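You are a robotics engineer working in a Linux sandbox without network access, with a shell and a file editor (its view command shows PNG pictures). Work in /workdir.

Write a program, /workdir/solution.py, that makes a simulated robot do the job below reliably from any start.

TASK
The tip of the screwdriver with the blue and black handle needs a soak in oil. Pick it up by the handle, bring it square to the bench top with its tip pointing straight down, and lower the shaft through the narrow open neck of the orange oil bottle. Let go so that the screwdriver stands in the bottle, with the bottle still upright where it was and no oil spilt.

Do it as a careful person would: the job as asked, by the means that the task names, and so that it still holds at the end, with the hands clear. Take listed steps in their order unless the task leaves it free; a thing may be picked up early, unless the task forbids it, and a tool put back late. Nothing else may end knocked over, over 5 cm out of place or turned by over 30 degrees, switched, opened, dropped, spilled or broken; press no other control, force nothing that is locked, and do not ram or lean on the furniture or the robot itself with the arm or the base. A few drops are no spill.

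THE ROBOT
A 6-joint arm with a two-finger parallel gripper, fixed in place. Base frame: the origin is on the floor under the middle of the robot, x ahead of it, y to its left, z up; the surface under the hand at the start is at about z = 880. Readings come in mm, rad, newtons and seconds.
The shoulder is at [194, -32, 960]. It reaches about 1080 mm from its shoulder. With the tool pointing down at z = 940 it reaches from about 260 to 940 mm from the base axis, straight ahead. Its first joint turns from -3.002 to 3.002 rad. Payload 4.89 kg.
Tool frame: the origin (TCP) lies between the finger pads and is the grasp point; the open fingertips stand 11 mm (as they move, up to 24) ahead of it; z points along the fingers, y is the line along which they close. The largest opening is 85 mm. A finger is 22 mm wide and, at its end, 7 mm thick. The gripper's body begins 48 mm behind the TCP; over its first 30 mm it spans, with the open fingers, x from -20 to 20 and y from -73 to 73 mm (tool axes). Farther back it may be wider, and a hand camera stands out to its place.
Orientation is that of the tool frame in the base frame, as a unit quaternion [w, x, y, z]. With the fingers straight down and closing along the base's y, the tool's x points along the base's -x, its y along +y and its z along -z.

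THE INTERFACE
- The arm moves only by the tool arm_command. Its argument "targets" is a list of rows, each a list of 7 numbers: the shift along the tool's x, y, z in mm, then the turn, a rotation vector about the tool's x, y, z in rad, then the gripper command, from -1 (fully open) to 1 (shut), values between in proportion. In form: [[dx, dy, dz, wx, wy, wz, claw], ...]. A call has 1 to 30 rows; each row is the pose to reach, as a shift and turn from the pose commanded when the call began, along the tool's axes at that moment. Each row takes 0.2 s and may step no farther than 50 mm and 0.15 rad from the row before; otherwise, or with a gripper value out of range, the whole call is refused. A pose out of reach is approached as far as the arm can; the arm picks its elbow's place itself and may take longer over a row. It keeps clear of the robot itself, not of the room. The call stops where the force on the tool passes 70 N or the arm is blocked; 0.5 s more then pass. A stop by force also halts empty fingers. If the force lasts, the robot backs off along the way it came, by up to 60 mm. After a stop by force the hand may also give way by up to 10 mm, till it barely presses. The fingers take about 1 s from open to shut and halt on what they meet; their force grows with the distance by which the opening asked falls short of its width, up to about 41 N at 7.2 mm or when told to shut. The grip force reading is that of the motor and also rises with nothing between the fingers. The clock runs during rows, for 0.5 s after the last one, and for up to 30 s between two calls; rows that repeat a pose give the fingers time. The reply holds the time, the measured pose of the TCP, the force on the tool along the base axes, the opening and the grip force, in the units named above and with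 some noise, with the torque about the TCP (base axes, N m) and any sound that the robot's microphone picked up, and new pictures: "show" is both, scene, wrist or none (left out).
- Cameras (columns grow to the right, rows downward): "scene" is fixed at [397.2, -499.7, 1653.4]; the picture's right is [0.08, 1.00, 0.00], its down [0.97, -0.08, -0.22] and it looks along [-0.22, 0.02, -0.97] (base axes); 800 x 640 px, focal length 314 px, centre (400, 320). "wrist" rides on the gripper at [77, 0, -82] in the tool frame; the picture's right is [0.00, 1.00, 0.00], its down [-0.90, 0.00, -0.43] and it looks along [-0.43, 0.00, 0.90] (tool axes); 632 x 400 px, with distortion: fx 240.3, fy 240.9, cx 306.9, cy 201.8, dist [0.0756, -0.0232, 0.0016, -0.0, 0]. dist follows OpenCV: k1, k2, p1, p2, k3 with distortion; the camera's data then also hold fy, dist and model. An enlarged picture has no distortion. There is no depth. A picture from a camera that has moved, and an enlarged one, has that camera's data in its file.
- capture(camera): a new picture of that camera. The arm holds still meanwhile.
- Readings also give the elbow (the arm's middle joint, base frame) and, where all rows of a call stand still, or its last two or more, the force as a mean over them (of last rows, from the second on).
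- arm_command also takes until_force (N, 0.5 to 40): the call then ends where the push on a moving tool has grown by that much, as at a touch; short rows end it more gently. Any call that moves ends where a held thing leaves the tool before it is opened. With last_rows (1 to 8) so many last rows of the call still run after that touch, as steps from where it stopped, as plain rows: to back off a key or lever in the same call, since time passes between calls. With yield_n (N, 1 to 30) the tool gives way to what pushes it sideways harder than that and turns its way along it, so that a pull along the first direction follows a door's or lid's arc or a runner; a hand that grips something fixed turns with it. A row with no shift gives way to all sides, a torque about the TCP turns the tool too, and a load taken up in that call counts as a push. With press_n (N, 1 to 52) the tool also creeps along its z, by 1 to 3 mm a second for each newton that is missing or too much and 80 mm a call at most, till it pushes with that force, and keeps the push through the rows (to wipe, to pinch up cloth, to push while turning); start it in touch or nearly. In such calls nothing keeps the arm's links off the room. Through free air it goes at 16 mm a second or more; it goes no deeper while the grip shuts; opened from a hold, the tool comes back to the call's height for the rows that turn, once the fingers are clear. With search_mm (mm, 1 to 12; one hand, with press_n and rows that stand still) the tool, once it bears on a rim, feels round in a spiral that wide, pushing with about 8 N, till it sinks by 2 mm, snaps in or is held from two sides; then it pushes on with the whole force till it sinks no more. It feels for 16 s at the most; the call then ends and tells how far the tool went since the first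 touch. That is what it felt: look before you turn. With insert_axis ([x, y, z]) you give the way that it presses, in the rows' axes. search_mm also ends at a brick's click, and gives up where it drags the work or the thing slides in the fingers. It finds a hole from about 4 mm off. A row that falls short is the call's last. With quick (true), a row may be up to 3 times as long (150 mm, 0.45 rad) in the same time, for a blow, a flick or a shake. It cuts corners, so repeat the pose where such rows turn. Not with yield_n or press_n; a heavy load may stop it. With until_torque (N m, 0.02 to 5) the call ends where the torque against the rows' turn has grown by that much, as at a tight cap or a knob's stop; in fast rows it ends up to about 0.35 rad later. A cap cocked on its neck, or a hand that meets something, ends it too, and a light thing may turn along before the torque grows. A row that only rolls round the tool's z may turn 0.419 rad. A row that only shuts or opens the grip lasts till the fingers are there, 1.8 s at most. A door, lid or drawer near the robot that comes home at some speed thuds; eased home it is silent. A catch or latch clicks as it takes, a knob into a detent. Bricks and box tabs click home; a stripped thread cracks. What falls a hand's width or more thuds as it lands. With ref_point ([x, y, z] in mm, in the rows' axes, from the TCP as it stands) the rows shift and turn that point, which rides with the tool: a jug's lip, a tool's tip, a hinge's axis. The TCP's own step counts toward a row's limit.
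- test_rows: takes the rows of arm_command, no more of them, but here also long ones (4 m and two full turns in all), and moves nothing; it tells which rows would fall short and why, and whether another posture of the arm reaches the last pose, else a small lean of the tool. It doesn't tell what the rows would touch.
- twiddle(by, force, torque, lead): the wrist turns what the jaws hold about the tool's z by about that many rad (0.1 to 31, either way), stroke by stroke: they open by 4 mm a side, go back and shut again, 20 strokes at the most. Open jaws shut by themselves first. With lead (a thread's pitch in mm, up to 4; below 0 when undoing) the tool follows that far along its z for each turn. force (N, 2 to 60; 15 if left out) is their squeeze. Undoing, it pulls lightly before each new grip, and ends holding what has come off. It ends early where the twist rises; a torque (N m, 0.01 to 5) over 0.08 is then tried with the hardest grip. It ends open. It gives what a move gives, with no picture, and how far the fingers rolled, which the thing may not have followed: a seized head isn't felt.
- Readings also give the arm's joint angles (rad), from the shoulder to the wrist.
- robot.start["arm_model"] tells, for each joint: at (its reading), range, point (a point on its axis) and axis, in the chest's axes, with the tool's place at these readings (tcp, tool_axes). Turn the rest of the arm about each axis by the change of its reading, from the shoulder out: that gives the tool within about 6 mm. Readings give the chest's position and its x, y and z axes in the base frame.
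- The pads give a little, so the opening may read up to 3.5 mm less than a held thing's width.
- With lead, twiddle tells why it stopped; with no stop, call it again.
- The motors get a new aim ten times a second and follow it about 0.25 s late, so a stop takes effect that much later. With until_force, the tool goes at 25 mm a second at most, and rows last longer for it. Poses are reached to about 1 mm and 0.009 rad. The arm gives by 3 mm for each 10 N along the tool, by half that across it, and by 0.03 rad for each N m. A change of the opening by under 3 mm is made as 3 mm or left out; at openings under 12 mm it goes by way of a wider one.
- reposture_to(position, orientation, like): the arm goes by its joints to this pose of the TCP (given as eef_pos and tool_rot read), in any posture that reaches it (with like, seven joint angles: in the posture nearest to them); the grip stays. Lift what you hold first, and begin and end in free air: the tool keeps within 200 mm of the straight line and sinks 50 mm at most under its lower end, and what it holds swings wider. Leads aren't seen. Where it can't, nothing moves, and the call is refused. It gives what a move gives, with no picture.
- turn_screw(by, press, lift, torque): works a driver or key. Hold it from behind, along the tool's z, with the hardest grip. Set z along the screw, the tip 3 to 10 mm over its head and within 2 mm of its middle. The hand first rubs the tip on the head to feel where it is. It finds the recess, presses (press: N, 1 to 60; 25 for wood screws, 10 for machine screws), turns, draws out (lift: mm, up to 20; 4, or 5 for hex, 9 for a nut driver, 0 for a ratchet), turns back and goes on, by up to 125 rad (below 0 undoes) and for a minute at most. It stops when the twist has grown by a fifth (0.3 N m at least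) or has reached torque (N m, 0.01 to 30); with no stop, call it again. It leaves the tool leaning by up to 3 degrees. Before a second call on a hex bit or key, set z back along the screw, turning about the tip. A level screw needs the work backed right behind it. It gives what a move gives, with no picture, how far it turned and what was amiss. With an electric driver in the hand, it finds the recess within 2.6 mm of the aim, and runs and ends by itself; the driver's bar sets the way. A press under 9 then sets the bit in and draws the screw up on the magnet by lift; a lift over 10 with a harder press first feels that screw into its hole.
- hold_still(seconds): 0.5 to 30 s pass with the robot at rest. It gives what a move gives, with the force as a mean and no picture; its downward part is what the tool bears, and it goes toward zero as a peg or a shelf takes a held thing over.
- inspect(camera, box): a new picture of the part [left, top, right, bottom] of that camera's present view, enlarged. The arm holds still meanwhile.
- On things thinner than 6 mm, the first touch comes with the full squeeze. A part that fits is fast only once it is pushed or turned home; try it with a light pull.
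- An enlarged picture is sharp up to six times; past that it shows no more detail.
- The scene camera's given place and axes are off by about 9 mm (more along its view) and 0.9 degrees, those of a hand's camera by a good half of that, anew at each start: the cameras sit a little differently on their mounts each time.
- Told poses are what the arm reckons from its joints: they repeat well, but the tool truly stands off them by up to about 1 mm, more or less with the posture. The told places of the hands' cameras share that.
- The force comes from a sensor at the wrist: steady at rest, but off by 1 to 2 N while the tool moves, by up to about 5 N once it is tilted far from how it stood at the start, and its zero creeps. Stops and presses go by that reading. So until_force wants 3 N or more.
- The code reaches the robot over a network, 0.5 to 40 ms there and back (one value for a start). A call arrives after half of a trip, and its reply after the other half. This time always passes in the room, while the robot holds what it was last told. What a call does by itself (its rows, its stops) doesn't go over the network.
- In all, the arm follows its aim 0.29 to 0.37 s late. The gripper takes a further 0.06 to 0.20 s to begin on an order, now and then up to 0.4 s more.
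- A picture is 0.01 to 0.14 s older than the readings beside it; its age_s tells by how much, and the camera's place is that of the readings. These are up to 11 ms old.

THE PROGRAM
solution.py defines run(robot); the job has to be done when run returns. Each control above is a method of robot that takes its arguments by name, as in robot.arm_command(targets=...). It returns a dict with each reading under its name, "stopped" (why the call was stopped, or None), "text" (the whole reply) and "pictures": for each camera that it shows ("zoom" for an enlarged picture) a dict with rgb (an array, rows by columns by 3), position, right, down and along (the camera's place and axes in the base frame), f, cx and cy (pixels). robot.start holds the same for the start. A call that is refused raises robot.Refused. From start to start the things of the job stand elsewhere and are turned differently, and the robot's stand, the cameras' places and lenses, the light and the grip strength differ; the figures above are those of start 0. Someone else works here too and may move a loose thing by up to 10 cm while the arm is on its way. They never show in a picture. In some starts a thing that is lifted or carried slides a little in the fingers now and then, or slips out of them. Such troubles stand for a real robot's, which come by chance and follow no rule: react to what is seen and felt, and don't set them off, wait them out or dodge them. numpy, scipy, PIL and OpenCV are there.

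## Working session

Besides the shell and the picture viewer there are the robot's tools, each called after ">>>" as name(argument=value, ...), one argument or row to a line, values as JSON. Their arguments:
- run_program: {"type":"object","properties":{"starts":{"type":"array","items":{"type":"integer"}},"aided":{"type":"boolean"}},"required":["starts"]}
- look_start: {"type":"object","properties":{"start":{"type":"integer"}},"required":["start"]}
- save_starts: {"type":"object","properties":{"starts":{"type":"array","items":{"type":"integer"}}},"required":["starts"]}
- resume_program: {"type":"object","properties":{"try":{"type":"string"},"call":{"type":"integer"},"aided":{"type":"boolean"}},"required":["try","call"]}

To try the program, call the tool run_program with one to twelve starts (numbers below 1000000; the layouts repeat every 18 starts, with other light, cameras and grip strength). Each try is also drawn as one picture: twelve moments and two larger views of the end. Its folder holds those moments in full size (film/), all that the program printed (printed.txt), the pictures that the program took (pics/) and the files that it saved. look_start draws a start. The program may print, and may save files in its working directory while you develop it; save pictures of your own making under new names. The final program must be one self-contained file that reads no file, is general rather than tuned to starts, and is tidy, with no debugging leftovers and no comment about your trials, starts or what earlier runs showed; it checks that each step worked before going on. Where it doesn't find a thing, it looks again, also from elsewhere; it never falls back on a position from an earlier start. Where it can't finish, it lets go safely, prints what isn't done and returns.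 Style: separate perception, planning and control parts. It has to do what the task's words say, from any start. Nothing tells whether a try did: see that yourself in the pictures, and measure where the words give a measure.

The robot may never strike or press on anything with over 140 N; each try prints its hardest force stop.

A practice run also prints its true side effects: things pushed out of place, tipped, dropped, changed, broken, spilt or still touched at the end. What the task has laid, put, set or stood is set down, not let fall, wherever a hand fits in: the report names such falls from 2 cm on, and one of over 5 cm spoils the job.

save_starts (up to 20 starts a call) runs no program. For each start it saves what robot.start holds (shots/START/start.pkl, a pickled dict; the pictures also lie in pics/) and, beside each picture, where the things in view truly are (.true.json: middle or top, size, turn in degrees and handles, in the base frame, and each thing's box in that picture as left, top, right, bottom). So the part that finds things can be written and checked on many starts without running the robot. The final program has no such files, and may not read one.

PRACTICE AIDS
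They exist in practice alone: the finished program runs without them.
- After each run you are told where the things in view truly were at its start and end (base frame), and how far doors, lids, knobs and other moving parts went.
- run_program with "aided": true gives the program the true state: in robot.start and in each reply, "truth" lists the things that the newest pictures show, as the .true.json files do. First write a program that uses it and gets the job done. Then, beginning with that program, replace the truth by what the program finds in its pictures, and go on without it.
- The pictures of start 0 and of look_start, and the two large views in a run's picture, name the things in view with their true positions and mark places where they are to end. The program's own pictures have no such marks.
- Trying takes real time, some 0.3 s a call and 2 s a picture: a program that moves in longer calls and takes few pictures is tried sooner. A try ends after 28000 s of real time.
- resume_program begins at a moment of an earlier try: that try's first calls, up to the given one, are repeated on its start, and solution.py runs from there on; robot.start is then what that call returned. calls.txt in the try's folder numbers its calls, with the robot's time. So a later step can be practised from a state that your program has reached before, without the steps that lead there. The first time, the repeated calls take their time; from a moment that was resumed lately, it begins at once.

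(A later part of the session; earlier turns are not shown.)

```bash
cd /workdir && ls && ls src dev && wc -l src/*.py && cat dev/build.sh && cat src/a_common.py
```

```text
__pycache__
dev
m0.jpg
m1.jpg
m2.jpg
pics
runs
shots
solution.py
src
start0
summ.py
dev:
base.py
build.sh
cal.pkl
cal0.pkl
col.py
dense.pkl
dense.py
dense2.py
ed.py
ex1.py
ex2.py
ex3.py
ex4.py
ex5.py
handprof.py
k1.py
kin.py
maps.py
mont.py
remap.py
room.py
sdprof.py
sights.py
t1.py
t10.py
t11.py
t12.py
t13.py
t14.py
t2.py
t3.py
t4.py
t5.py
t6.py
t7.py
t8.py
t9.py
util.py
wrap.py

src:
a_common.py
b_vision.py
c_find.py
d_plan.py
e_control.py
  118 src/a_common.py
  306 src/b_vision.py
  297 src/c_find.py
  357 src/d_plan.py
  375 src/e_control.py
 1453 total
#!/bin/bash
cd /workdir; cat src/[a-z]_*.py > solution.py
[ "$1" = dev ] && cat dev/wrap.py >> solution.py
python -m py_compile solution.py && wc -l solution.py
"""Stand the blue and black screwdriver, tip down, in the orange oil bottle.

The hand takes the handle from above with its camera on the butt side, so that one
picture later shows both the shaft and the bottle's mouth. Lengths are in mm, angles
in rad, and places in the base frame unless a name says otherwise.
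"""
import itertools
from dataclasses import dataclass

import cv2
import numpy as np
from scipy import ndimage
from scipy.optimize import least_squares
from scipy.spatial.distance import cdist
from scipy.spatial.transform import Rotation, Slerp

# ======================================================================================
# Shapes and geometry
# ======================================================================================

UP = np.array([0.0, 0.0, 1.0])
BENCH_Z = 880.0

# Outlines as (place along the axis, radius): the screwdriver from its butt, the bottle
# from its foot.
DRIVER_PROFILE = [(0, 0), (0.3, 5.6), (1.5, 10.3), (4, 13.9), (8, 16.2), (14, 16.7), (44, 16.5),
                  (54, 15.8), (62, 14.8), (70, 13.3), (78.5, 11.7), (84, 11.3), (89, 11.5),
                  (95, 12), (99, 11.4), (101.7, 9.3), (102.8, 6.1), (103.1, 3), (103.6, 2.9),
                  (199.5, 2.9), (203.7, 0.9), (204, 0)]
DRIVER_LENGTH = 204.0
BLACK_GRIP = (15.3, 78.1)        # the handle is blue before and after this stretch
HANDLE_LENGTH = 103.1
BLACK_TIP = 189.0
BALANCE_POINT = 70.0
REST_PITCH = np.radians(3.4)     # lying on the bench, the tip hangs a little
REST_BUTT_HEIGHT = 18.0

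BOTTLE_PROFILE = [(0, 0), (0.1, 26), (1.5, 29.5), (5, 31.7), (10, 32), (52, 32), (60, 31),
                  (68, 27.8), (75, 22), (80, 15.5), (82, 13.4), (93.8, 13.2), (94, 12)]
BOTTLE_HEIGHT = 94.0
BOTTLE_RADIUS = 32.0
MOUTH_RADIUS = 12.0
NECK_BOTTOM = 82.0
BOTTLE_FLOOR = 4.0


def unit(v):
    return v / np.linalg.norm(v, axis=-1, keepdims=True)


def turn(rotation_vector):
    return Rotation.from_rotvec(rotation_vector).as_matrix()


def turn_vector(matrix):
    return Rotation.from_matrix(matrix).as_rotvec()


def heading(yaw):
    """Level unit vector(s) at the given angle(s) from the base's x."""
    return np.stack([np.cos(yaw), np.sin(yaw), np.zeros_like(yaw)], axis=-1)


def yaw_of(v):
    return np.arctan2(v[..., 1], v[..., 0])


def wrap(angle):
    return (angle + np.pi) % (2 * np.pi) - np.pi


def level_distance(a, b):
    return np.linalg.norm(a[..., :2] - b[..., :2], axis=-1)


@dataclass
class Pose:
    """Place and axes (as columns) of the tool; both may be stacks of poses."""
    place: np.ndarray
    axes: np.ndarray

    def to_base(self, points):
        return self.place[..., None, :] + points @ np.swapaxes(self.axes, -1, -2)

    def to_tool(self, points):
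        return (points - self.place) @ self.axes

    def shifted(self, shift):
        return Pose(self.place + shift, self.axes)

    def __getitem__(self, index):
        return Pose(self.place[index], self.axes[index])


@dataclass
class Rod:
    """A round thing: the screwdriver from butt to tip, or the bottle from foot to mouth."""
    origin: np.ndarray
    axis: np.ndarray

    def at(self, along):
        return self.origin + np.multiply.outer(along, self.axis)

    def in_tool(self, tool):
        return Rod(tool.to_tool(self.origin), self.axis @ tool.axes)

    def in_base(self, tool):
        return Rod(tool.place + tool.axes @ self.origin, tool.axes @ self.axis)


def lying_driver(point, along, yaw):
    """The screwdriver at rest on the bench, with its point `along` over `point`."""
    axis = heading(yaw) * np.cos(REST_PITCH) - UP * np.sin(REST_PITCH)
    butt = point - np.asarray(along)[..., None] * axis
    butt[..., 2] = BENCH_Z + REST_BUTT_HEIGHT
    return Rod(butt, axis)
```

```bash
cd /workdir && cat src/d_plan.py
```

```text
# ======================================================================================
# Planning
#
# A stance is [x, y, z, yaw, lean]: the fingers close level, across the heading `yaw`, and
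# lean from straight down toward that heading; the hand camera is on the side behind.
# ======================================================================================

GRIP_POINT = 46.0        # from the butt
APPROACH = 130.0         # height above the grasp from which the hand takes a close look
CARRY_LIFT = 25.0
HOVER = 24.0             # the tip's height above the mouth before it goes in
RELEASE_LEAN = 0.06
RETREAT = 90.0
SURVEY_Z = BENCH_Z + 430
FULLY_OPEN = 85.0
STRAY = 100.0            # how far someone else may have moved the bottle
ROW_STEP, ROW_SWING = 45.0, 0.14


def make_stance(place, yaw, lean):
    return np.stack(np.broadcast_arrays(*np.moveaxis(place, -1, 0), yaw, lean), axis=-1)


def pose_of(stance):
    ahead, lean = heading(stance[..., 3]), stance[..., 4:]
    z = ahead * np.sin(lean) - UP * np.cos(lean)
    x = -ahead * np.cos(lean) - UP * np.sin(lean)
    return Pose(stance[..., :3], np.stack([x, np.cross(z, x), z], axis=-1))


def stance_of(tool):
    yaw, fingers = yaw_of(tool.axes[:, 1]) - np.pi / 2, tool.axes[:, 2]
    return make_stance(tool.place, yaw, np.arctan2(fingers @ heading(yaw), -fingers[2]))


def raised(stance, height):
    return stance + np.multiply.outer(height, [0, 0, 1, 0, 0])


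def insertion(hover):
    """The stances that follow the hover over the bottle: lowered, and withdrawn from there."""
    lowered = raised(hover, BOTTLE_FLOOR - BOTTLE_HEIGHT - HOVER)
    withdrawn = lowered.copy()
    withdrawn[..., :3] -= RETREAT * pose_of(lowered).axes[..., 2]
    return lowered, withdrawn


class Kinematics:
    """Joint angles in closed form, with the elbow up and the wrist unflipped."""

    def __init__(self, start):
        model = start["arm_model"]
        chest = Pose(np.array(start["chest position"]), np.array(start["chest axes"]).T)
        joints = [i for i, axis in enumerate(model["axis"]) if np.any(axis)]
        points = chest.to_base(np.array(model["point"])[joints])
        axes = np.array(model["axis"])[joints] @ chest.axes.T
        tool = Pose(chest.to_base(np.array([model["tcp"]]))[0], chest.axes @ np.array(model["tool_axes"]).T)
        self.column = points[0]
        self.shoulder_z = points[1, 2]
        self.hand_length = (tool.place - points[4]) @ tool.axes[:, 2]
        wrist = tool.place - self.hand_length * tool.axes[:, 2]
        self.side_offset = (wrist - self.column) @ axes[1]
        self.upper_arm, self.forearm, self.wrist_link = (
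            np.linalg.norm(np.cross(b - a, axes[1])) for a, b in zip(points[1:4], [*points[2:4], wrist]))
        self.zero = 0.0
        self.zero = np.array(model["at"])[joints] - self.solve(tool)[0]
        self.low, self.high = np.array(model["range"])[joints].T + [[0.04], [-0.04]]
        # Keep clear of the camera mast, the folded or stretched elbow and the singular wrist.
        self.low[[0, 1, 2, 4]] = np.maximum(self.low[[0, 1, 2, 4]], [-1.92, -0.7, 0.3, 0.45])
        self.high[[2, 4]] = np.minimum(self.high[[2, 4]], [2.6, np.pi - 0.45])

    def solve(self, pose):
        """The six angles, and the middles of the wrist's housings."""
        x, z = pose.axes[..., 0], pose.axes[..., 2]
        wrist = pose.place - self.hand_length * z
        out = np.maximum(level_distance(wrist, self.column), self.side_offset + 1)
        swing = yaw_of(wrist - self.column) - np.arcsin(self.side_offset / out)
        ahead, left = heading(swing), heading(swing + np.pi / 2)
        link = unit(np.cross(left, z) + 1e-9)
        knuckle = wrist + self.wrist_link * link
        reach, rise = np.sum((knuckle - self.column) * ahead, axis=-1), knuckle[..., 2] - self.shoulder_z
        a, b = self.upper_arm, self.forearm
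        elbow = np.arccos(np.clip((reach ** 2 + rise ** 2 - a * a - b * b) / (2 * a * b), -1, 1))
        shoulder = np.arctan2(reach, rise) - np.arctan2(b * np.sin(elbow), a + b * np.cos(elbow))
        pitch = shoulder + elbow + np.pi / 2 - np.arctan2(-np.sum(link * ahead, axis=-1), -link[..., 2])
        bend = np.arccos(np.clip(np.sum(z * left, axis=-1), -1, 1))
        roll = np.arctan2(np.sum(np.cross(link, x) * z, axis=-1), np.sum(link * x, axis=-1))
        angles = np.stack([swing, shoulder, elbow, pitch, bend, roll], axis=-1) + self.zero
        middles = np.array([0, 0, 0, 1.8, 0, 0])
        housings = np.stack([wrist, knuckle, knuckle - self.side_offset * left], axis=-2)
        return wrap(angles - middles) + middles, housings

    def slack(self, angles):
        """How far the joint nearest to its limit is from it."""
        return np.minimum(angles - self.low, self.high - angles).min(axis=-1)


def hand_balls(opening):
    """Balls (radius, centres in the tool frame) that enclose the hand."""
    fingers = [(0, side * (opening / 2 + out), z) for side in (-1, 1) for out, z in ((1, 8), (5, -10))]
    knuckles = [(0, side * (opening / 2 + 14), z) for side in (-1, 1) for z in (-35, -62)]
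    fittings = [(82, 0, -101), (55, 0, -105), (-38, 0, -95), (-38, 0, -112)]
    body = [(0, 0, z) for z in (-85, -115, -145, -180)]
    return [(12, np.array(fingers)), (20, np.array(knuckles + fittings)), (42, np.array(body, float))]


def driver_balls(held):
    return [(17, held.at(np.arange(12.0, 100, 20))), (4, held.at(np.linspace(110, DRIVER_LENGTH - 4, 7)))]


@dataclass
class Grip:
    """A way to take the handle; only the ways with the camera behind the butt see the tip."""
    lean: float
    opening: float
    margin: float
    backward: bool = False

    def stance(self, driver):
        place = driver.at(GRIP_POINT)
        place[..., 2] = BENCH_Z + 2 + 22 * np.cos(self.lean) + 11 * abs(np.sin(self.lean))
        return make_stance(place, yaw_of(driver.axis) + np.pi * self.backward, self.lean)


def grips(leans, ways, margins):
    return [Grip(np.radians(lean), opening, margin, backward)
            for margin in margins for opening in (62, 48) for lean in leans for backward in ways]


USUAL_GRIP = Grip(np.radians(15), 62, 12)
# In order of preference, each with whether it serves to put the screwdriver in the bottle
# or only to lay it somewhere handier first.
GRIPS = ([(grip, True) for grip in grips((15, 20, 12, 25, 30), [False], [10])]
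         + [(grip, False) for grip in grips((0, 12, -12), [False, True], [10])]
         + [(grip, True) for grip in grips((15, 20, 12, 25, 30), [False], [0])]
         + [(grip, False) for grip in grips((0, 12, -12, -25), [False, True], [0, -8])])


class Planner:
    """Finds grasps and routes among what stands on the bench."""

    def __init__(self, kinematics):
        self.kinematics = kinematics
        self.heights = self.bottle = None    # not known before the first look
        self.eye = None                      # the hand camera's place in the tool frame
        self.bumps = []                      # stances in which the hand has met something

    def top_within(self, points, radius, stray=0.0):
        """The height above the bench of the tallest thing within the radius of each point."""
        top = np.zeros(points.shape[:-1])
        if self.heights:
            top = self.heights.top_within(points, radius)
        if self.bottle:
            near = level_distance(points, self.bottle.origin) < BOTTLE_RADIUS + radius + stray
            top = np.maximum(top, BOTTLE_HEIGHT * near)
        return top * (top > 10)

    def lowest(self, stances, balls, margin, stray=0.0):
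        """The least height of the TCP at which the balls and the wrist pass over everything."""
        pose = pose_of(stances)
        groups = [(radius, pose.to_base(centres)) for radius, centres in balls]
        groups.append((62, self.kinematics.solve(pose)[1]))
        needs = [(bump[2] + 80) * (level_distance(stances, bump) < 70) for bump in self.bumps]
        for radius, centres in groups:
            top = self.top_within(centres, max(radius + margin, 0), stray)
            short = BENCH_Z + top + margin * (top > 0) + radius - centres[..., 2]
            needs.append(stances[..., 2] + short.max(axis=-1))
        return np.max(needs, axis=0)

    def slack(self, stances):
        return self.kinematics.slack(self.kinematics.solve(pose_of(stances))[0])

    def allows(self, grip, stances, slack=0.0):
        return ((self.lowest(stances, hand_balls(grip.opening), grip.margin) <= stances[..., 2])
                & (self.slack(stances) > slack) & (self.slack(raised(stances, APPROACH)) > slack))

    def in_reach(self, stances, start):
        """Whether the joints have room in each stance, or at least as much as at the start."""
        return self.slack(stances) >= min(0, self.slack(start) - 0.02)

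    def headroom(self, start):
        """How far the hand can go straight up toward the height of the survey."""
        lifts = np.linspace(0, max(SURVEY_Z - start[2], 0), 30)
        return lifts[np.logical_and.accumulate(self.in_reach(raised(start, lifts), start))][-1]

    def effort(self, starts, goals):
        """About how many rows it takes from each of the starts to each of the goals."""
        before, after = (self.kinematics.solve(pose_of(stances))[0] for stances in (starts, goals))
        return cdist(before, after, "chebyshev") / ROW_SWING + cdist(starts[:, :2], goals[:, :2]) / ROW_STEP

    def tracks(self, start, goals, bows, leads):
        """Straight and bowed ways to the goals, turning either way round, and their goals' numbers.

        `leads` are the shares of the way that pass before the lean begins to change.
        """
        t = np.linspace(0, 1, 36)
        goal, long_way, bow, lead = (grid.reshape(-1, 1) for grid in np.meshgrid(
            np.arange(len(goals)), (0, 1), bows, leads))
        change = goals[goal.ravel()] - start
        yaw_change = wrap(change[:, 3:4])
        yaw_change -= long_way * 2 * np.pi * np.sign(yaw_change)
        tracks = start + change[:, None] * t[:, None]
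        aside = heading(yaw_of(change) + np.pi / 2)
        tracks[..., :3] += aside[:, None] * (bow * np.sin(np.pi * t))[..., None]
        tracks[..., 3] = start[3] + yaw_change * np.minimum(t / (1 - 0.4 * lead), 1)
        tracks[..., 4] = start[4] + change[:, 4:] * np.maximum(t - lead, 0) / (1 - lead)
        angles = self.kinematics.solve(pose_of(tracks))[0]
        smooth = np.abs(np.diff(angles, axis=1)).max(axis=(1, 2)) < 1
        return tracks[smooth], goal.ravel()[smooth]

    def lift_over(self, tracks, least, balls, margin, stray):
        """Lay the tracks as low as the things below them and the heights `least` allow."""
        needs = self.lowest(tracks, balls, margin, stray)
        leaving_unknown = np.logical_and.accumulate(needs > HeightMap.WALL, axis=1)
        needs = np.maximum(np.where(leaving_unknown, tracks[:, :1, 2], needs), least)
        needs[:, [0, -1]] = np.maximum(needs, tracks[..., 2])[:, [0, -1]]
        steps = np.arange(tracks.shape[1])
        descent = 18.0 * np.maximum(np.abs(steps[:, None] - steps) - 1, 0)
        tracks[..., 2] = (needs[:, None] - descent).max(axis=-1)

    def rank(self, start, ends, tracks, goal, weights=1.0, extra_costs=0.0):
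        """The usable tracks as routes, best first: the best few, and the best to each goal."""
        routes = np.concatenate([tracks, ends[:, None]], axis=1)
        steps = np.diff(routes, axis=1)
        rows = np.maximum(np.linalg.norm(steps[..., :3], axis=-1) / ROW_STEP,
                          np.linalg.norm(steps[..., 3:], axis=-1) / ROW_SWING)
        costs = (rows[:, :-1] * weights).sum(axis=1) + extra_costs
        costs += (2 * (tracks[:, 0, 2] - start[2]) + tracks[:, -1, 2] - ends[:, 2]) / ROW_STEP
        usable = (self.in_reach(tracks, start).all(axis=1)
                  & (tracks[..., 2].max(axis=1) < max(start[2], SURVEY_Z) + 120))
        ranked = np.flatnonzero(usable)[np.argsort(costs[usable])]
        firsts = np.unique(goal[ranked], return_index=True)[1]
        return list(routes[ranked[np.union1d(firsts, np.arange(min(len(ranked), 4)))]])

    def empty_routes(self, start, goal, opening=FULLY_OPEN, margin=12):
        """Routes for the empty hand, best first, each as a list of stances."""
        tracks, numbers = self.tracks(start, goal[None], (0, -150, 150), (0,))
        self.lift_over(tracks, tracks[..., 2], hand_balls(opening), margin, 0.0)
        return self.rank(start, goal[None][numbers], tracks, numbers)

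    def carrying_routes(self, start, goals, goal_costs, held, margin=12, stray=0.0):
        """Routes with the screwdriver in hand to any of the goals.

        The best keep it low and well inside the bench, so that it comes to no harm if it slips.
        """
        if len(goals) == 0:
            return []
        tracks, numbers = self.tracks(start, goals, (0, -70, 70, -150, 150), (0, 0.3, 0.55))
        points = pose_of(tracks).to_base(held.at(np.array([0, BALANCE_POINT, DRIVER_LENGTH])))
        hanging = tracks[..., 2:3] - points[..., 2]
        least = BENCH_Z + CARRY_LIFT + (hanging + [15, 12, 4]).max(axis=-1)
        self.lift_over(tracks, least, hand_balls(34) + driver_balls(held), margin, stray)
        fall = (tracks[..., 2] - hanging[..., 1] - BENCH_Z)[:, 1:]
        exposed = np.clip(1 - self.heights.from_edge(points[:, 1:, 1]) / (70 + 0.8 * fall), 0, 1)
        return self.rank(start, goals[numbers], tracks, numbers,
                         1 + fall / 100 + 12 * exposed ** 2, goal_costs[numbers])

    def hovers(self, held):
        """Stances with the screwdriver upright above the mouth and room to go on, and their costs."""
        lean = np.arctan2(held.axis[2], -held.axis[0]) - np.pi / 2
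        hovers = make_stance(np.zeros(3), np.arange(0, 2 * np.pi, np.pi / 24), lean)
        hovers[:, :3] = self.bottle.at(BOTTLE_HEIGHT + HOVER) - pose_of(hovers).axes @ held.at(DRIVER_LENGTH)
        stances = np.stack([hovers, *insertion(hovers)])
        slack = self.slack(stances).min(axis=0)
        roomy, tight = ((self.lowest(stances, hand_balls(FULLY_OPEN), margin) - stances[..., 2]).max(axis=0)
                        for margin in (25, 4))
        usable = (slack > 0.05) & (tight <= 0)
        return hovers[usable], (np.clip(roomy, 0, 40) + 60 * np.maximum(0.25 - slack, 0))[usable]

    def routes_to_bottle(self, start, held):
        return self.carrying_routes(start, *self.hovers(held), held, stray=STRAY)

    def routes_to_free_spot(self, start, held, grip):
        """Routes that end over a clear spot from which the usual grip can take the handle."""
        shifts = np.arange(-320, 321, 40.0)
        x, y, yaws = (g.ravel() for g in np.meshgrid(shifts, shifts, np.arange(0, 2 * np.pi, np.pi / 9)))
        rods = lying_driver(start[:3] + np.stack([x, y, 0 * x], axis=-1), GRIP_POINT, yaws)
        points = rods.origin[:, None] + rods.axis[:, None] * np.linspace(0, DRIVER_LENGTH, 9)[:, None]
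        inset = self.heights.from_edge(points).min(axis=1)
        clear = (inset > 50) & (self.top_within(points, 30, 50).max(axis=1) == 0)
        rods, inset = Rod(rods.origin[clear], rods.axis[clear]), inset[clear]
        goals, regrasps = grip.stance(rods), USUAL_GRIP.stance(rods)
        usable = (self.allows(USUAL_GRIP, regrasps, slack=0.25)
                  & self.allows(Grip(grip.lean, grip.opening, 12), goals, slack=0.05))
        if not usable.any():
            return []
        costs = 0.15 * np.maximum(140 - inset, 0)
        costs += sum(3 * (self.top_within(goals[:, :3], radius) > 60) for radius in (110, 160, 210))
        hovers, hover_costs = self.hovers(Rod(rods.origin[0], rods.axis[0]).in_tool(pose_of(regrasps[0])))
        if len(hovers):
            costs += (self.effort(regrasps, hovers) + hover_costs).min(axis=1)
        goals, costs = raised(goals[usable], CARRY_LIFT), costs[usable]
        best = np.argsort(self.effort(start[None], goals)[0] + costs)[:100:4]
        return self.carrying_routes(start, goals[best], costs[best], held, grip.margin)

    def picks(self, driver):
        """Grips from which the screwdriver can be carried on, each with whether to the bottle."""
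        for grip, direct in GRIPS:
            stance = grip.stance(driver)
            held = driver.in_tool(pose_of(stance))
            if not self.allows(grip, stance):
                continue
            if direct:
                sees_mouth = over_palm(held.at(DRIVER_LENGTH + HOVER), self.eye) > 22
                if sees_mouth and self.routes_to_bottle(stance, held):
                    yield grip, True
            elif self.routes_to_free_spot(stance, held, grip):
                yield grip, False

    def station(self, point, twist):
        """Stances high above the point, from the one that sees best to the easiest to reach."""
        column, ease = self.kinematics.column, np.linspace(0, 1, 4)
        out = np.clip(level_distance(point, column), 420, 680) * (1 - ease) + 520 * ease
        yaw = yaw_of(point - column)
        places = np.append(column[:2], SURVEY_Z) + np.outer(out, heading(yaw))
        return make_stance(places, yaw + twist * (1 - ease / 3), -0.2 * (1 - ease))

    def survey_stations(self, here, driver, bottle, far):
        """A row of three stations along both things: on their near side, or back along the far."""
        known = [thing.at(GRIP_POINT) for thing in (driver, bottle) if thing] or [here]
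        first, last = known[0], known[-1]
        middle = (first + last) / 2
        across = heading(yaw_of(middle - self.kinematics.column) + np.pi / 2)
        side = 1 if (last - first) @ across >= 0 else -1
        spread = side * across * max(0, (130 if driver and bottle else 220) - abs((last - first) @ across) / 2)
        points = np.array([first - spread, middle, last + spread])
        outward = heading(yaw_of(points - self.kinematics.column))
        if far:
            return [self.station(point, -side * 2.2) for point in (points + 160 * outward)[::-1]]
        return [self.station(point, side * twist) for point, twist in zip(points - 40 * outward, (0.8, 0, -0.8))]

    def search_station(self, visited):
        """A station over the part of the bench farthest from those visited, or None."""
        spots = self.heights.spots[::4, ::4].reshape(-1, 3)
        out = level_distance(spots, self.kinematics.column)
        spots = spots[(out > 420) & (out < 680) & (self.heights.from_edge(spots) > 0)]
        spots = spots[self.heights.top_within(spots, 160) < HeightMap.WALL]
        gaps = cdist(spots[:, :2], np.array(visited)[:, 0, :2]).min(axis=1)
        if gaps.max(initial=0) < 70:
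            return None
        return self.station(spots[np.argmax(gaps)], (1.2, -1.2, 2.2, -2.2)[len(visited) % 4])


def upright_over(tool, held, point):
    """The pose nearest to `tool` in which the screwdriver points straight down at the point."""
    axis = tool.axes @ held.axis
    swing = np.cross(axis, -UP)
    axes = turn(unit(swing + 1e-12) * np.arctan2(np.linalg.norm(swing), -axis[2])) @ tool.axes
    return Pose(point - axes @ held.at(DRIVER_LENGTH), axes)


def leaned_aside(tool, held):
    """The pose in which the screwdriver, turned about its tip, nearly leans on the neck."""
    axes = turn(RELEASE_LEAN * unit(np.cross(tool.axes[:, 1], UP))) @ tool.axes
    return Pose(held.in_base(tool).at(DRIVER_LENGTH) - axes @ held.at(DRIVER_LENGTH), axes)
```

```bash
cd /workdir && cat src/e_control.py && cat dev/wrap.py
```

```text
# ======================================================================================
# Control
# ======================================================================================

class Setback(Exception):
    """A step didn't work; the job can be taken up again from a fresh look."""


class Impasse(Exception):
    """The job can't be finished."""


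class Arm:
    """The robot's controls, in terms of poses in the base frame."""

    def __init__(self, robot):
        self.robot, self.reading, self.claw = robot, robot.start, -1.0

    @property
    def tool(self):
        w, x, y, z = self.reading["tool_rot"]
        return Pose(np.array(self.reading["eef_pos"], float), Rotation.from_quat([x, y, z, w]).as_matrix())

    @property
    def holding(self):
        slipped = "left the tool" in (self.reading.get("stopped") or "")
        return self.claw > 0.9 and self.reading["opening"] > 18 and not slipped

    def waypoints(self, path, step):
        """Poses along the path, one for each row; `step` may differ between its stretches."""
        tool = self.tool
        places = np.vstack([tool.place, path.place])
        turns = Rotation.from_matrix(np.concatenate([[tool.axes], np.reshape(path.axes, (-1, 3, 3))]))
        rows = np.maximum(np.linalg.norm(np.diff(places, axis=0), axis=1) / step,
                          (turns[:-1].inv() * turns[1:]).magnitude() / ROW_SWING)
        marks = np.append(0, np.cumsum(rows + 1e-6))
        stops = np.linspace(0, marks[-1], int(np.ceil(marks[-1])) + 1)[1:]
        return Pose(np.stack([np.interp(stops, marks, c) for c in places.T], axis=1),
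                    Slerp(marks, turns)(stops).as_matrix())

    def rows(self, poses, origin):
        shifts = (poses.place - origin.place) @ origin.axes
        turns = turn_vector(origin.axes.T @ poses.axes)
        for before, after in zip(turns, turns[1:]):      # count on past half a turn
            if np.linalg.norm(after - before) > np.pi:
                after -= 2 * np.pi * unit(after)
        return np.column_stack([shifts, turns, np.full(len(shifts), self.claw)]).tolist()

    def follow(self, path, step=ROW_STEP, **options):
        """Go along the path of poses; returns why the arm stopped early, or None."""
        poses = self.waypoints(path, step)
        for first in range(0, len(poses.place), 30):
            targets = self.rows(poses[first:first + 30], self.tool)
            self.reading = self.robot.arm_command(targets=targets, **options)
            if self.reading["stopped"]:
                return self.reading["stopped"]
        return None

    def shift(self, shift, step=ROW_STEP, **options):
        return self.follow(self.tool.shifted(shift), step, **options)

    def can_follow(self, route, sequel=()):
        stances = np.array([*route[::-2][::-1], *sequel])
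        return not self.robot.test_rows(targets=self.rows(pose_of(stances), self.tool)).get("would fall short")

    def set_opening(self, width, rows=1):
        self.claw = 1 - 2 * width / FULLY_OPEN
        self.reading = self.robot.arm_command(targets=[[0, 0, 0, 0, 0, 0, self.claw]] * rows)

    def wait(self, seconds):
        self.reading = self.robot.hold_still(seconds=seconds)

    def picture(self, camera, box=None):
        if box is None:
            return self.robot.capture(camera=camera)["pictures"][camera]
        return self.robot.inspect(camera=camera, box=box)["pictures"]["zoom"]


class Job:
    """The steps of the job, each checked before the next."""

    def __init__(self, robot):
        self.arm, self.camera = Arm(robot), HandCamera()
        self.planner = Planner(Kinematics(robot.start))
        self.driver = None                   # where it was last seen lying
        self.grip = self.held = None         # the grip in use, and the screwdriver in the tool frame
        self.sights = []

    @property
    def bottle(self):
        return self.planner.bottle

    # ---- looking ----

    def look(self, learn=False):
        picture = self.arm.picture("wrist")
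        if learn and len(self.camera.shots) < 6:
            self.camera.learn(picture, self.arm.tool)
        return picture, self.arm.tool

    def view(self, points=None):
        """The hand camera's view, enlarged round the points if any are given."""
        view = self.camera.view(*self.look())
        if points is None:
            return view
        return self.camera.view(self.arm.picture("wrist", view.box_around(points, 35)), self.arm.tool)

    def take_in(self, shots):
        """Find both things in the hand camera's shots and map what stands round them."""
        views = [self.camera.view(*shot) for shot in shots]
        finds = [(find_driver(view), find_bottle(view)) for view in views]
        self.sights += [Sight(view, driver, bottle) for view, ((driver, _), (bottle, _)) in zip(views, finds)]
        self.planner.eye = views[-1].eye
        self.planner.heights = HeightMap(self.sights, self.planner.kinematics.column)
        driver, bottle = (latest_sure(found, self.planner.heights) for found in zip(*finds))
        self.driver, self.planner.bottle = driver or self.driver, bottle or self.bottle
        return driver, bottle

    def survey(self):
        """Look the bench over from above, from more places as long as anything is unclear.

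        Returns True if the screwdriver turns out to stand in the bottle already.
        """
        shots = [self.look(learn=True)]
        overview, near = View(self.arm.picture("scene")), self.camera.view(*shots[0])
        driver = find_driver(near)[0] or find_driver(overview)[0]
        bottle = find_bottle(near)[0] or find_bottle(overview)[0] or self.bottle
        self.driver, self.planner.bottle, stations = None, None, []
        for far in (False, True):
            row = self.planner.survey_stations(self.arm.tool.place, self.driver or driver,
                                               self.bottle or bottle, far)
            stations += row
            shots += [self.visit(station) for station in row]
            self.sights = []
            self.take_in(shots)
        while not (self.driver and self.bottle and any(self.planner.picks(self.driver))):
            bottle = self.bottle or bottle
            if bottle and not self.driver and sum(stands_in(s.view, bottle) for s in self.sights) > 1:
                return True
            station = self.planner.search_station(stations) if len(stations) < 14 else None
            if station is None:
                raise Impasse("the bottle isn't to be seen standing upright" if not self.bottle else
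                              "the screwdriver isn't to be seen on the bench" if not self.driver else
                              "there is no room to take the handle and carry it")
            stations.append(station)
            self.take_in([self.visit(station)])
        return False

    def visit(self, station):
        """Take a shot from the first of the station's stances that is in reach."""
        here = stance_of(self.arm.tool)
        route = self.first_in_reach(
            route for stance in station for route in self.planner.empty_routes(here, stance))
        if route is not None:
            self.go(route)
        return self.look(learn=route is not None)

    # ---- moving ----

    def first_in_reach(self, routes, sequel=lambda goal: ()):
        """The first route that the arm can follow, and after it the sequel of its goal."""
        return next((route for route in routes if self.arm.can_follow(route, sequel(route[-1]))), None)

    def go(self, route):
        if route is None:
            raise Setback("no route is in reach")
        stopped = self.arm.follow(pose_of(route))
        self.check_hold()
        here = stance_of(self.arm.tool)
        if stopped:
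            self.planner.bumps.append(here)
            gaps = np.linalg.norm(route[:, :3] - here[:3], axis=1) + 200 * np.abs(wrap(route[:, 3] - here[3]))
            self.arm.follow(pose_of(route[np.argmin(gaps)::-1]), 20)
            raise Setback("the hand met something on its way")
        if np.linalg.norm(here[:3] - route[-1, :3]) > 15:
            raise Setback("the hand didn't arrive")

    def check_hold(self):
        if self.held and not self.arm.holding:
            raise Setback("the screwdriver slipped out of the fingers")

    # ---- picking up and laying down ----

    def plan_pick(self):
        """The best grip in reach, whether it goes to the bottle, and the route to above it."""
        here = stance_of(self.arm.tool)
        for grip, direct in self.planner.picks(self.driver):
            above = raised(grip.stance(self.driver), APPROACH)
            routes = self.planner.empty_routes(here, above, grip.opening, grip.margin)
            route = self.first_in_reach(routes, lambda goal: [raised(goal, -APPROACH - 12)])
            if route is not None:
                return grip, direct, route
        raise Setback("the handle is out of reach")

    def approach(self):
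        """Bring the open hand over the handle until a close look agrees with the plan."""
        looked = False
        for _ in range(6):
            self.grip, direct, route = self.plan_pick()
            change = route[-1] - stance_of(self.arm.tool)
            if looked and np.linalg.norm(change[:2]) < 15 and np.abs(wrap(change[3:])).max() < 0.15:
                return direct
            self.arm.set_opening(self.grip.opening)
            self.go(route)
            bottle = self.bottle
            looked, seen = self.take_in([self.look(learn=True)])
            if not looked:
                raise Setback("the screwdriver is no longer where it lay")
            if seen and level_distance(seen.origin, bottle.origin) < 15:
                self.planner.bottle = bottle     # the views from above tell it better
        raise Setback("the screwdriver doesn't stay in place")

    def grasp(self):
        stance = self.grip.stance(self.driver)
        stopped = self.arm.follow(pose_of(raised(stance, np.array([APPROACH - 20, 40.0]))), 25)
        self.check_driver_in_place(stopped)
        stopped = self.arm.follow(pose_of(raised(stance, np.array([4.0, -12.0]))), np.array([5, 2]), until_force=4)
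        height = self.arm.tool.place[2] - stance[2]
        if not stopped or height > 8:
            raise Setback("the fingertips didn't come down on the bench beside the handle")
        stance[2] += height + 1.5 + 0.13 * (self.grip.opening - 33)      # shutting fingers grow longer
        self.arm.follow(pose_of(stance))
        self.check_driver_in_place(None)
        self.arm.set_opening(0, rows=2)
        if not 28 < self.arm.reading["opening"] < 38:
            self.arm.set_opening(self.grip.opening)
            raise Setback("the fingers didn't shut on the handle")
        held = self.driver.in_tool(self.arm.tool)
        self.held = Rod(held.origin * [1, 0, 1], unit(held.axis * [1, 0, 1]))

    def check_driver_in_place(self, stopped):
        seen, support = fit_outline(self.view(), driver_edges, self.driver, GRIP_POINT, LYING, (8, 6, 4, 3))
        if stopped or support < 0.4 or level_distance(seen.at(GRIP_POINT), self.driver.at(GRIP_POINT)) > 7:
            raise Setback("the handle isn't between the fingers")

    def lay_down(self):
        """Lay the screwdriver on a clear spot of the bench, or else where it lay, and let go."""
        here, home = stance_of(self.arm.tool), raised(self.grip.stance(self.driver), CARRY_LIFT)
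        routes = self.planner.routes_to_free_spot(here, self.held, self.grip)
        routes += self.planner.carrying_routes(here, home[None], np.zeros(1), self.held, self.grip.margin)
        self.go(self.first_in_reach(routes))
        self.lower_and_open()

    def lower_and_open(self):
        depth = self.arm.tool.place[2] - BENCH_Z - 15
        self.arm.shift(-UP * depth, 3, until_force=8)
        self.arm.shift(UP * 2)
        self.arm.set_opening(42)
        self.arm.set_opening(self.grip.opening)
        self.held = None

    # ---- the bottle ----

    def carry_to_bottle(self):
        routes = self.planner.routes_to_bottle(stance_of(self.arm.tool), self.held)
        self.go(self.first_in_reach(routes, insertion))

    def sight_mouth(self):
        """Measure the screwdriver in the hand and the bottle below it in one picture."""
        tool = self.arm.tool
        expected = self.held.in_base(tool)
        view = self.view(np.array([expected.at(-25.0), expected.at(DRIVER_LENGTH), self.bottle.at(60.0)]))
        driver, support = fit_held_driver(view, expected)
        if support < 0.45:
            raise Setback("the screwdriver isn't clearly seen in the hand")
        self.held = driver.in_tool(tool)
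        bottle, support = fit_bottle_past_driver(view, driver, self.bottle)
        if support < 0.5:
            bottle = find_bottle(self.view())[0] or find_bottle(View(self.arm.picture("scene")))[0]
            if bottle is None or level_distance(bottle.origin, self.bottle.origin) > 1.5 * STRAY:
                raise Setback("the bottle is no longer where it stood")
        self.planner.bottle = Rod(np.append(bottle.origin[:2], BENCH_Z), UP)
        return support >= 0.5

    def insert(self):
        """Square the screwdriver up over the mouth and lower it until its tip stands."""
        for _ in range(7):
            planned = self.held.at(DRIVER_LENGTH), self.bottle.origin
            sighted = self.sight_mouth()
            if max(np.linalg.norm(self.held.at(DRIVER_LENGTH) - planned[0]),
                   level_distance(self.bottle.origin, planned[1])) > 25 or not sighted:
                self.carry_to_bottle()
                continue
            tool, mouth = self.arm.tool, self.bottle.at(BOTTLE_HEIGHT)
            driver, hover = self.held.in_base(tool), upright_over(tool, self.held, mouth + UP * HOVER)
            if level_distance(driver.at(DRIVER_LENGTH), mouth) < 6 and -driver.axis[2] > np.cos(0.04):
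                if self.lower_in(hover):
                    return
            self.arm.follow(hover, 15)
            self.check_hold()
        raise Setback("the tip doesn't find the way into the bottle")

    def lower_in(self, hover):
        """Go straight down from the hover; False if the tip met something on the way."""
        travel = HOVER + BOTTLE_HEIGHT - BOTTLE_FLOOR
        depths = np.array([HOVER - 10, travel - 9, travel + 8])
        path = Pose(hover.place - np.outer(depths, UP), np.repeat(hover.axes[None], 3, axis=0))
        stopped = self.arm.follow(path, np.array([5, 5, 2]), until_force=3.5)
        if not self.arm.holding:
            return True                  # it has dropped; a look will tell whether into the bottle
        short = self.arm.tool.place[2] - (hover.place[2] - travel)
        if stopped and short >= 8:       # it may have slid down in the fingers
            expected = self.held.in_base(self.arm.tool)
            driver, support = fit_held_driver(self.view(), expected)
            short = (driver if support > 0.45 else expected).at(DRIVER_LENGTH)[2] - BENCH_Z - BOTTLE_FLOOR
        return bool(stopped) and short < 8

    def let_go(self):
        """Open by stages, so that the screwdriver sinks gently against the neck, and withdraw."""
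        if self.arm.holding:
            self.arm.follow(leaned_aside(self.arm.tool.shifted(UP * 0.5), self.held), 3)
            for width in (38, 46, 58):
                self.arm.set_opening(width)
        self.arm.set_opening(FULLY_OPEN)
        self.held = None
        self.arm.shift(-RETREAT * self.arm.tool.axes[:, 2], 12)
        self.arm.wait(1.0)

    # ---- the whole job ----

    def attempt(self):
        """One go at the job; True once the screwdriver is seen standing in the bottle."""
        if len(self.planner.bumps) > 1:
            raise Impasse("the hand keeps meeting things that the pictures don't show")
        if self.survey():
            return True
        direct = self.approach()
        self.grasp()
        if not direct:
            self.lay_down()
            return False
        self.carry_to_bottle()
        self.insert()
        self.let_go()
        if not stands_in(self.view(), self.bottle):
            raise Setback("the screwdriver isn't seen standing in the bottle")
        return True

    def clear_hand(self):
        """Lay down whatever is held, and take the open hand up out of the way."""
        if self.held and self.arm.holding:
            try:
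                self.lay_down()
            except Setback:
                if self.arm.holding:
                    self.lower_and_open()
        self.held = None
        self.arm.shift(UP * self.planner.headroom(stance_of(self.arm.tool)))
        self.arm.set_opening(FULLY_OPEN)


def latest_sure(finds, heights):
    """Of (thing, sureness) pairs in order of time, the surest at the place last seen."""
    finds = [(rod, sure) for rod, sure in finds if rod and heights.from_edge(rod.at(50.0)) > 0]
    if not finds:
        return None
    last = [rod for rod, sure in finds if sure > 0.7 * max(f[1] for f in finds)][-1]
    return max((f for f in finds if level_distance(f[0].origin, last.origin) < 15), key=lambda f: f[1])[0]


def run(robot):
    job = Job(robot)
    reason = "too many attempts failed"
    for _ in range(8):
        try:
            if job.attempt():
                print("The screwdriver stands in the bottle.")
                return
        except (Setback, robot.Refused) as setback:
            print(f"Starting over: {setback}.")
        except Impasse as impasse:
            reason = impasse
            break
        job.clear_hand()
    print(f"Not done: the screwdriver doesn't stand in the bottle; {reason}.")


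# ---------------- development tracing ----------------
import pickle, time, traceback, builtins
np.set_printoptions(precision=1, suppress=True, linewidth=200)
_notes = open('notes.txt', 'w'); _log = []; _state = {'t': 0, 'truth': {}, 'depth': 0}
def note(*a): _notes.write(' '.join(map(str, a)) + '\n'); _notes.flush()
def print(*a): note('PRINT', *a); builtins.print(round(_state['t']), *[str(x)[:110] for x in a])
class _Spy:
    def __init__(s, r): s._r = r; s.start = r.start; s.Refused = r.Refused
    def __getattr__(s, name):
        def call(**kw):
            r = getattr(s._r, name)(**kw); _log.append((name, kw, r)); _state['t'] = r.get('t', _state['t'])
            for t in r.get('truth') or []: _state['truth'][t['name']] = t
            if name == 'arm_command':
                note(f"   #{len(_log)} t={r['t']} rows={len(kw['targets'])}", r['eef_pos'], 'open', r['opening'], 'F', r['force'], (r['stopped'] or '')[:70], 'THUD' if 'thud' in r['text'] else '')
            if name == 'test_rows' and r.get('would fall short'): note('   test_rows', r['text'][:20], r['text'][r['text'].find('('):][:70])
            return r
        return call
def _trace(cls, name):
    f = getattr(cls, name)
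    def g(self, *a, **k):
        t0 = time.process_time()
        if name in ('survey', 'approach', 'grasp', 'insert', 'lay_down', 'let_go', 'clear_hand', 'lower_in'): note(name)
        if name == 'go' and a[0] is not None: _log.append(('route', {}, a[0]))
        r = f(self, *a, **k); T = _state['truth']; sd, b = T.get('cross screwdriver'), T.get('oil bottle')
        if name == 'take_in':
            note(' take_in mount', self.camera.error[:3], np.degrees(self.camera.error[3:]), 'driver', r[0] and (r[0].at(45.5), round(np.degrees(yaw_of(r[0].axis)))), sd and (sd['handles'], sd['yaw'], sd['tilt']), 'bottle', r[1] and r[1].origin, b and b['centre'])
            _log.append(('map', {}, dict(height=self.planner.heights.height.astype('i2'), inset=self.planner.heights.inset.astype('i2'), driver=self.driver and vars(self.driver), bottle=self.bottle and vars(self.bottle))))
        if name == 'plan_pick': note(' pick', r and (round(np.degrees(r[0].lean)), r[0].opening, r[0].margin, r[0].backward, r[1]), f'{time.process_time()-t0:.2f}s')
        if name.startswith('routes_to') and _state.get('job') and _state['job'].held: note(' ', name, len(r), r and (r[0][0], r[0][-1], 'zmax', r[0][:, 2].max().round()), f'{time.process_time()-t0:.2f}s')
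        if name == 'XX': pass
        if name == 'sight_mouth':
            d = self.held.in_base(self.arm.tool); tr = ''
            if sd:
                c = np.array(sd['centre'], float); h = np.array(sd['handles'][0]); tr = (Rod(h, unit(c - h)).in_tool(self.arm.tool).origin, sd['tilt'])
            note(' sight', r, 'held', self.held.at(45.5), np.degrees([np.arctan2(self.held.axis[2], -self.held.axis[0]), self.held.axis[1]]), tr, 'tip-mouth', d.at(204.) - self.bottle.at(94.), 'tilt', np.degrees(np.arccos(-d.axis[2])).round(1), 'bottle', self.bottle.origin, b and b['centre'], f'{time.process_time()-t0:.2f}s')
        if name in ('lower_in', 'stands_in_bottle'): note(' ', name, r)
        return r
    setattr(cls, name, g)
for _n in 'survey approach grasp insert lay_down let_go clear_hand take_in go plan_pick sight_mouth lower_in'.split(): _trace(Job, _n)
for _n in 'routes_to_bottle routes_to_free_spot'.split(): _trace(Planner, _n)
def _wrapfit(name):
    f = globals()[name]
    def g(*a, **k):
        r = f(*a, **k); note('    ', name, round(float(r[1]), 2)); return r
    globals()[name] = g
for _n in ('fit_held_driver', 'fit_bottle_past_driver', 'fit_standing_driver'): _wrapfit(_n)
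_init = Job.__init__
def _init2(self, robot): _init(self, robot); _state['job'] = self
Job.__init__ = _init2
_run = run
def run(robot):
    try: _run(_Spy(robot))
    except Exception: note(traceback.format_exc()); builtins.print(traceback.format_exc()[-600:])
    finally: pickle.dump((robot.start, _log), open('trace.pkl', 'wb'))
```

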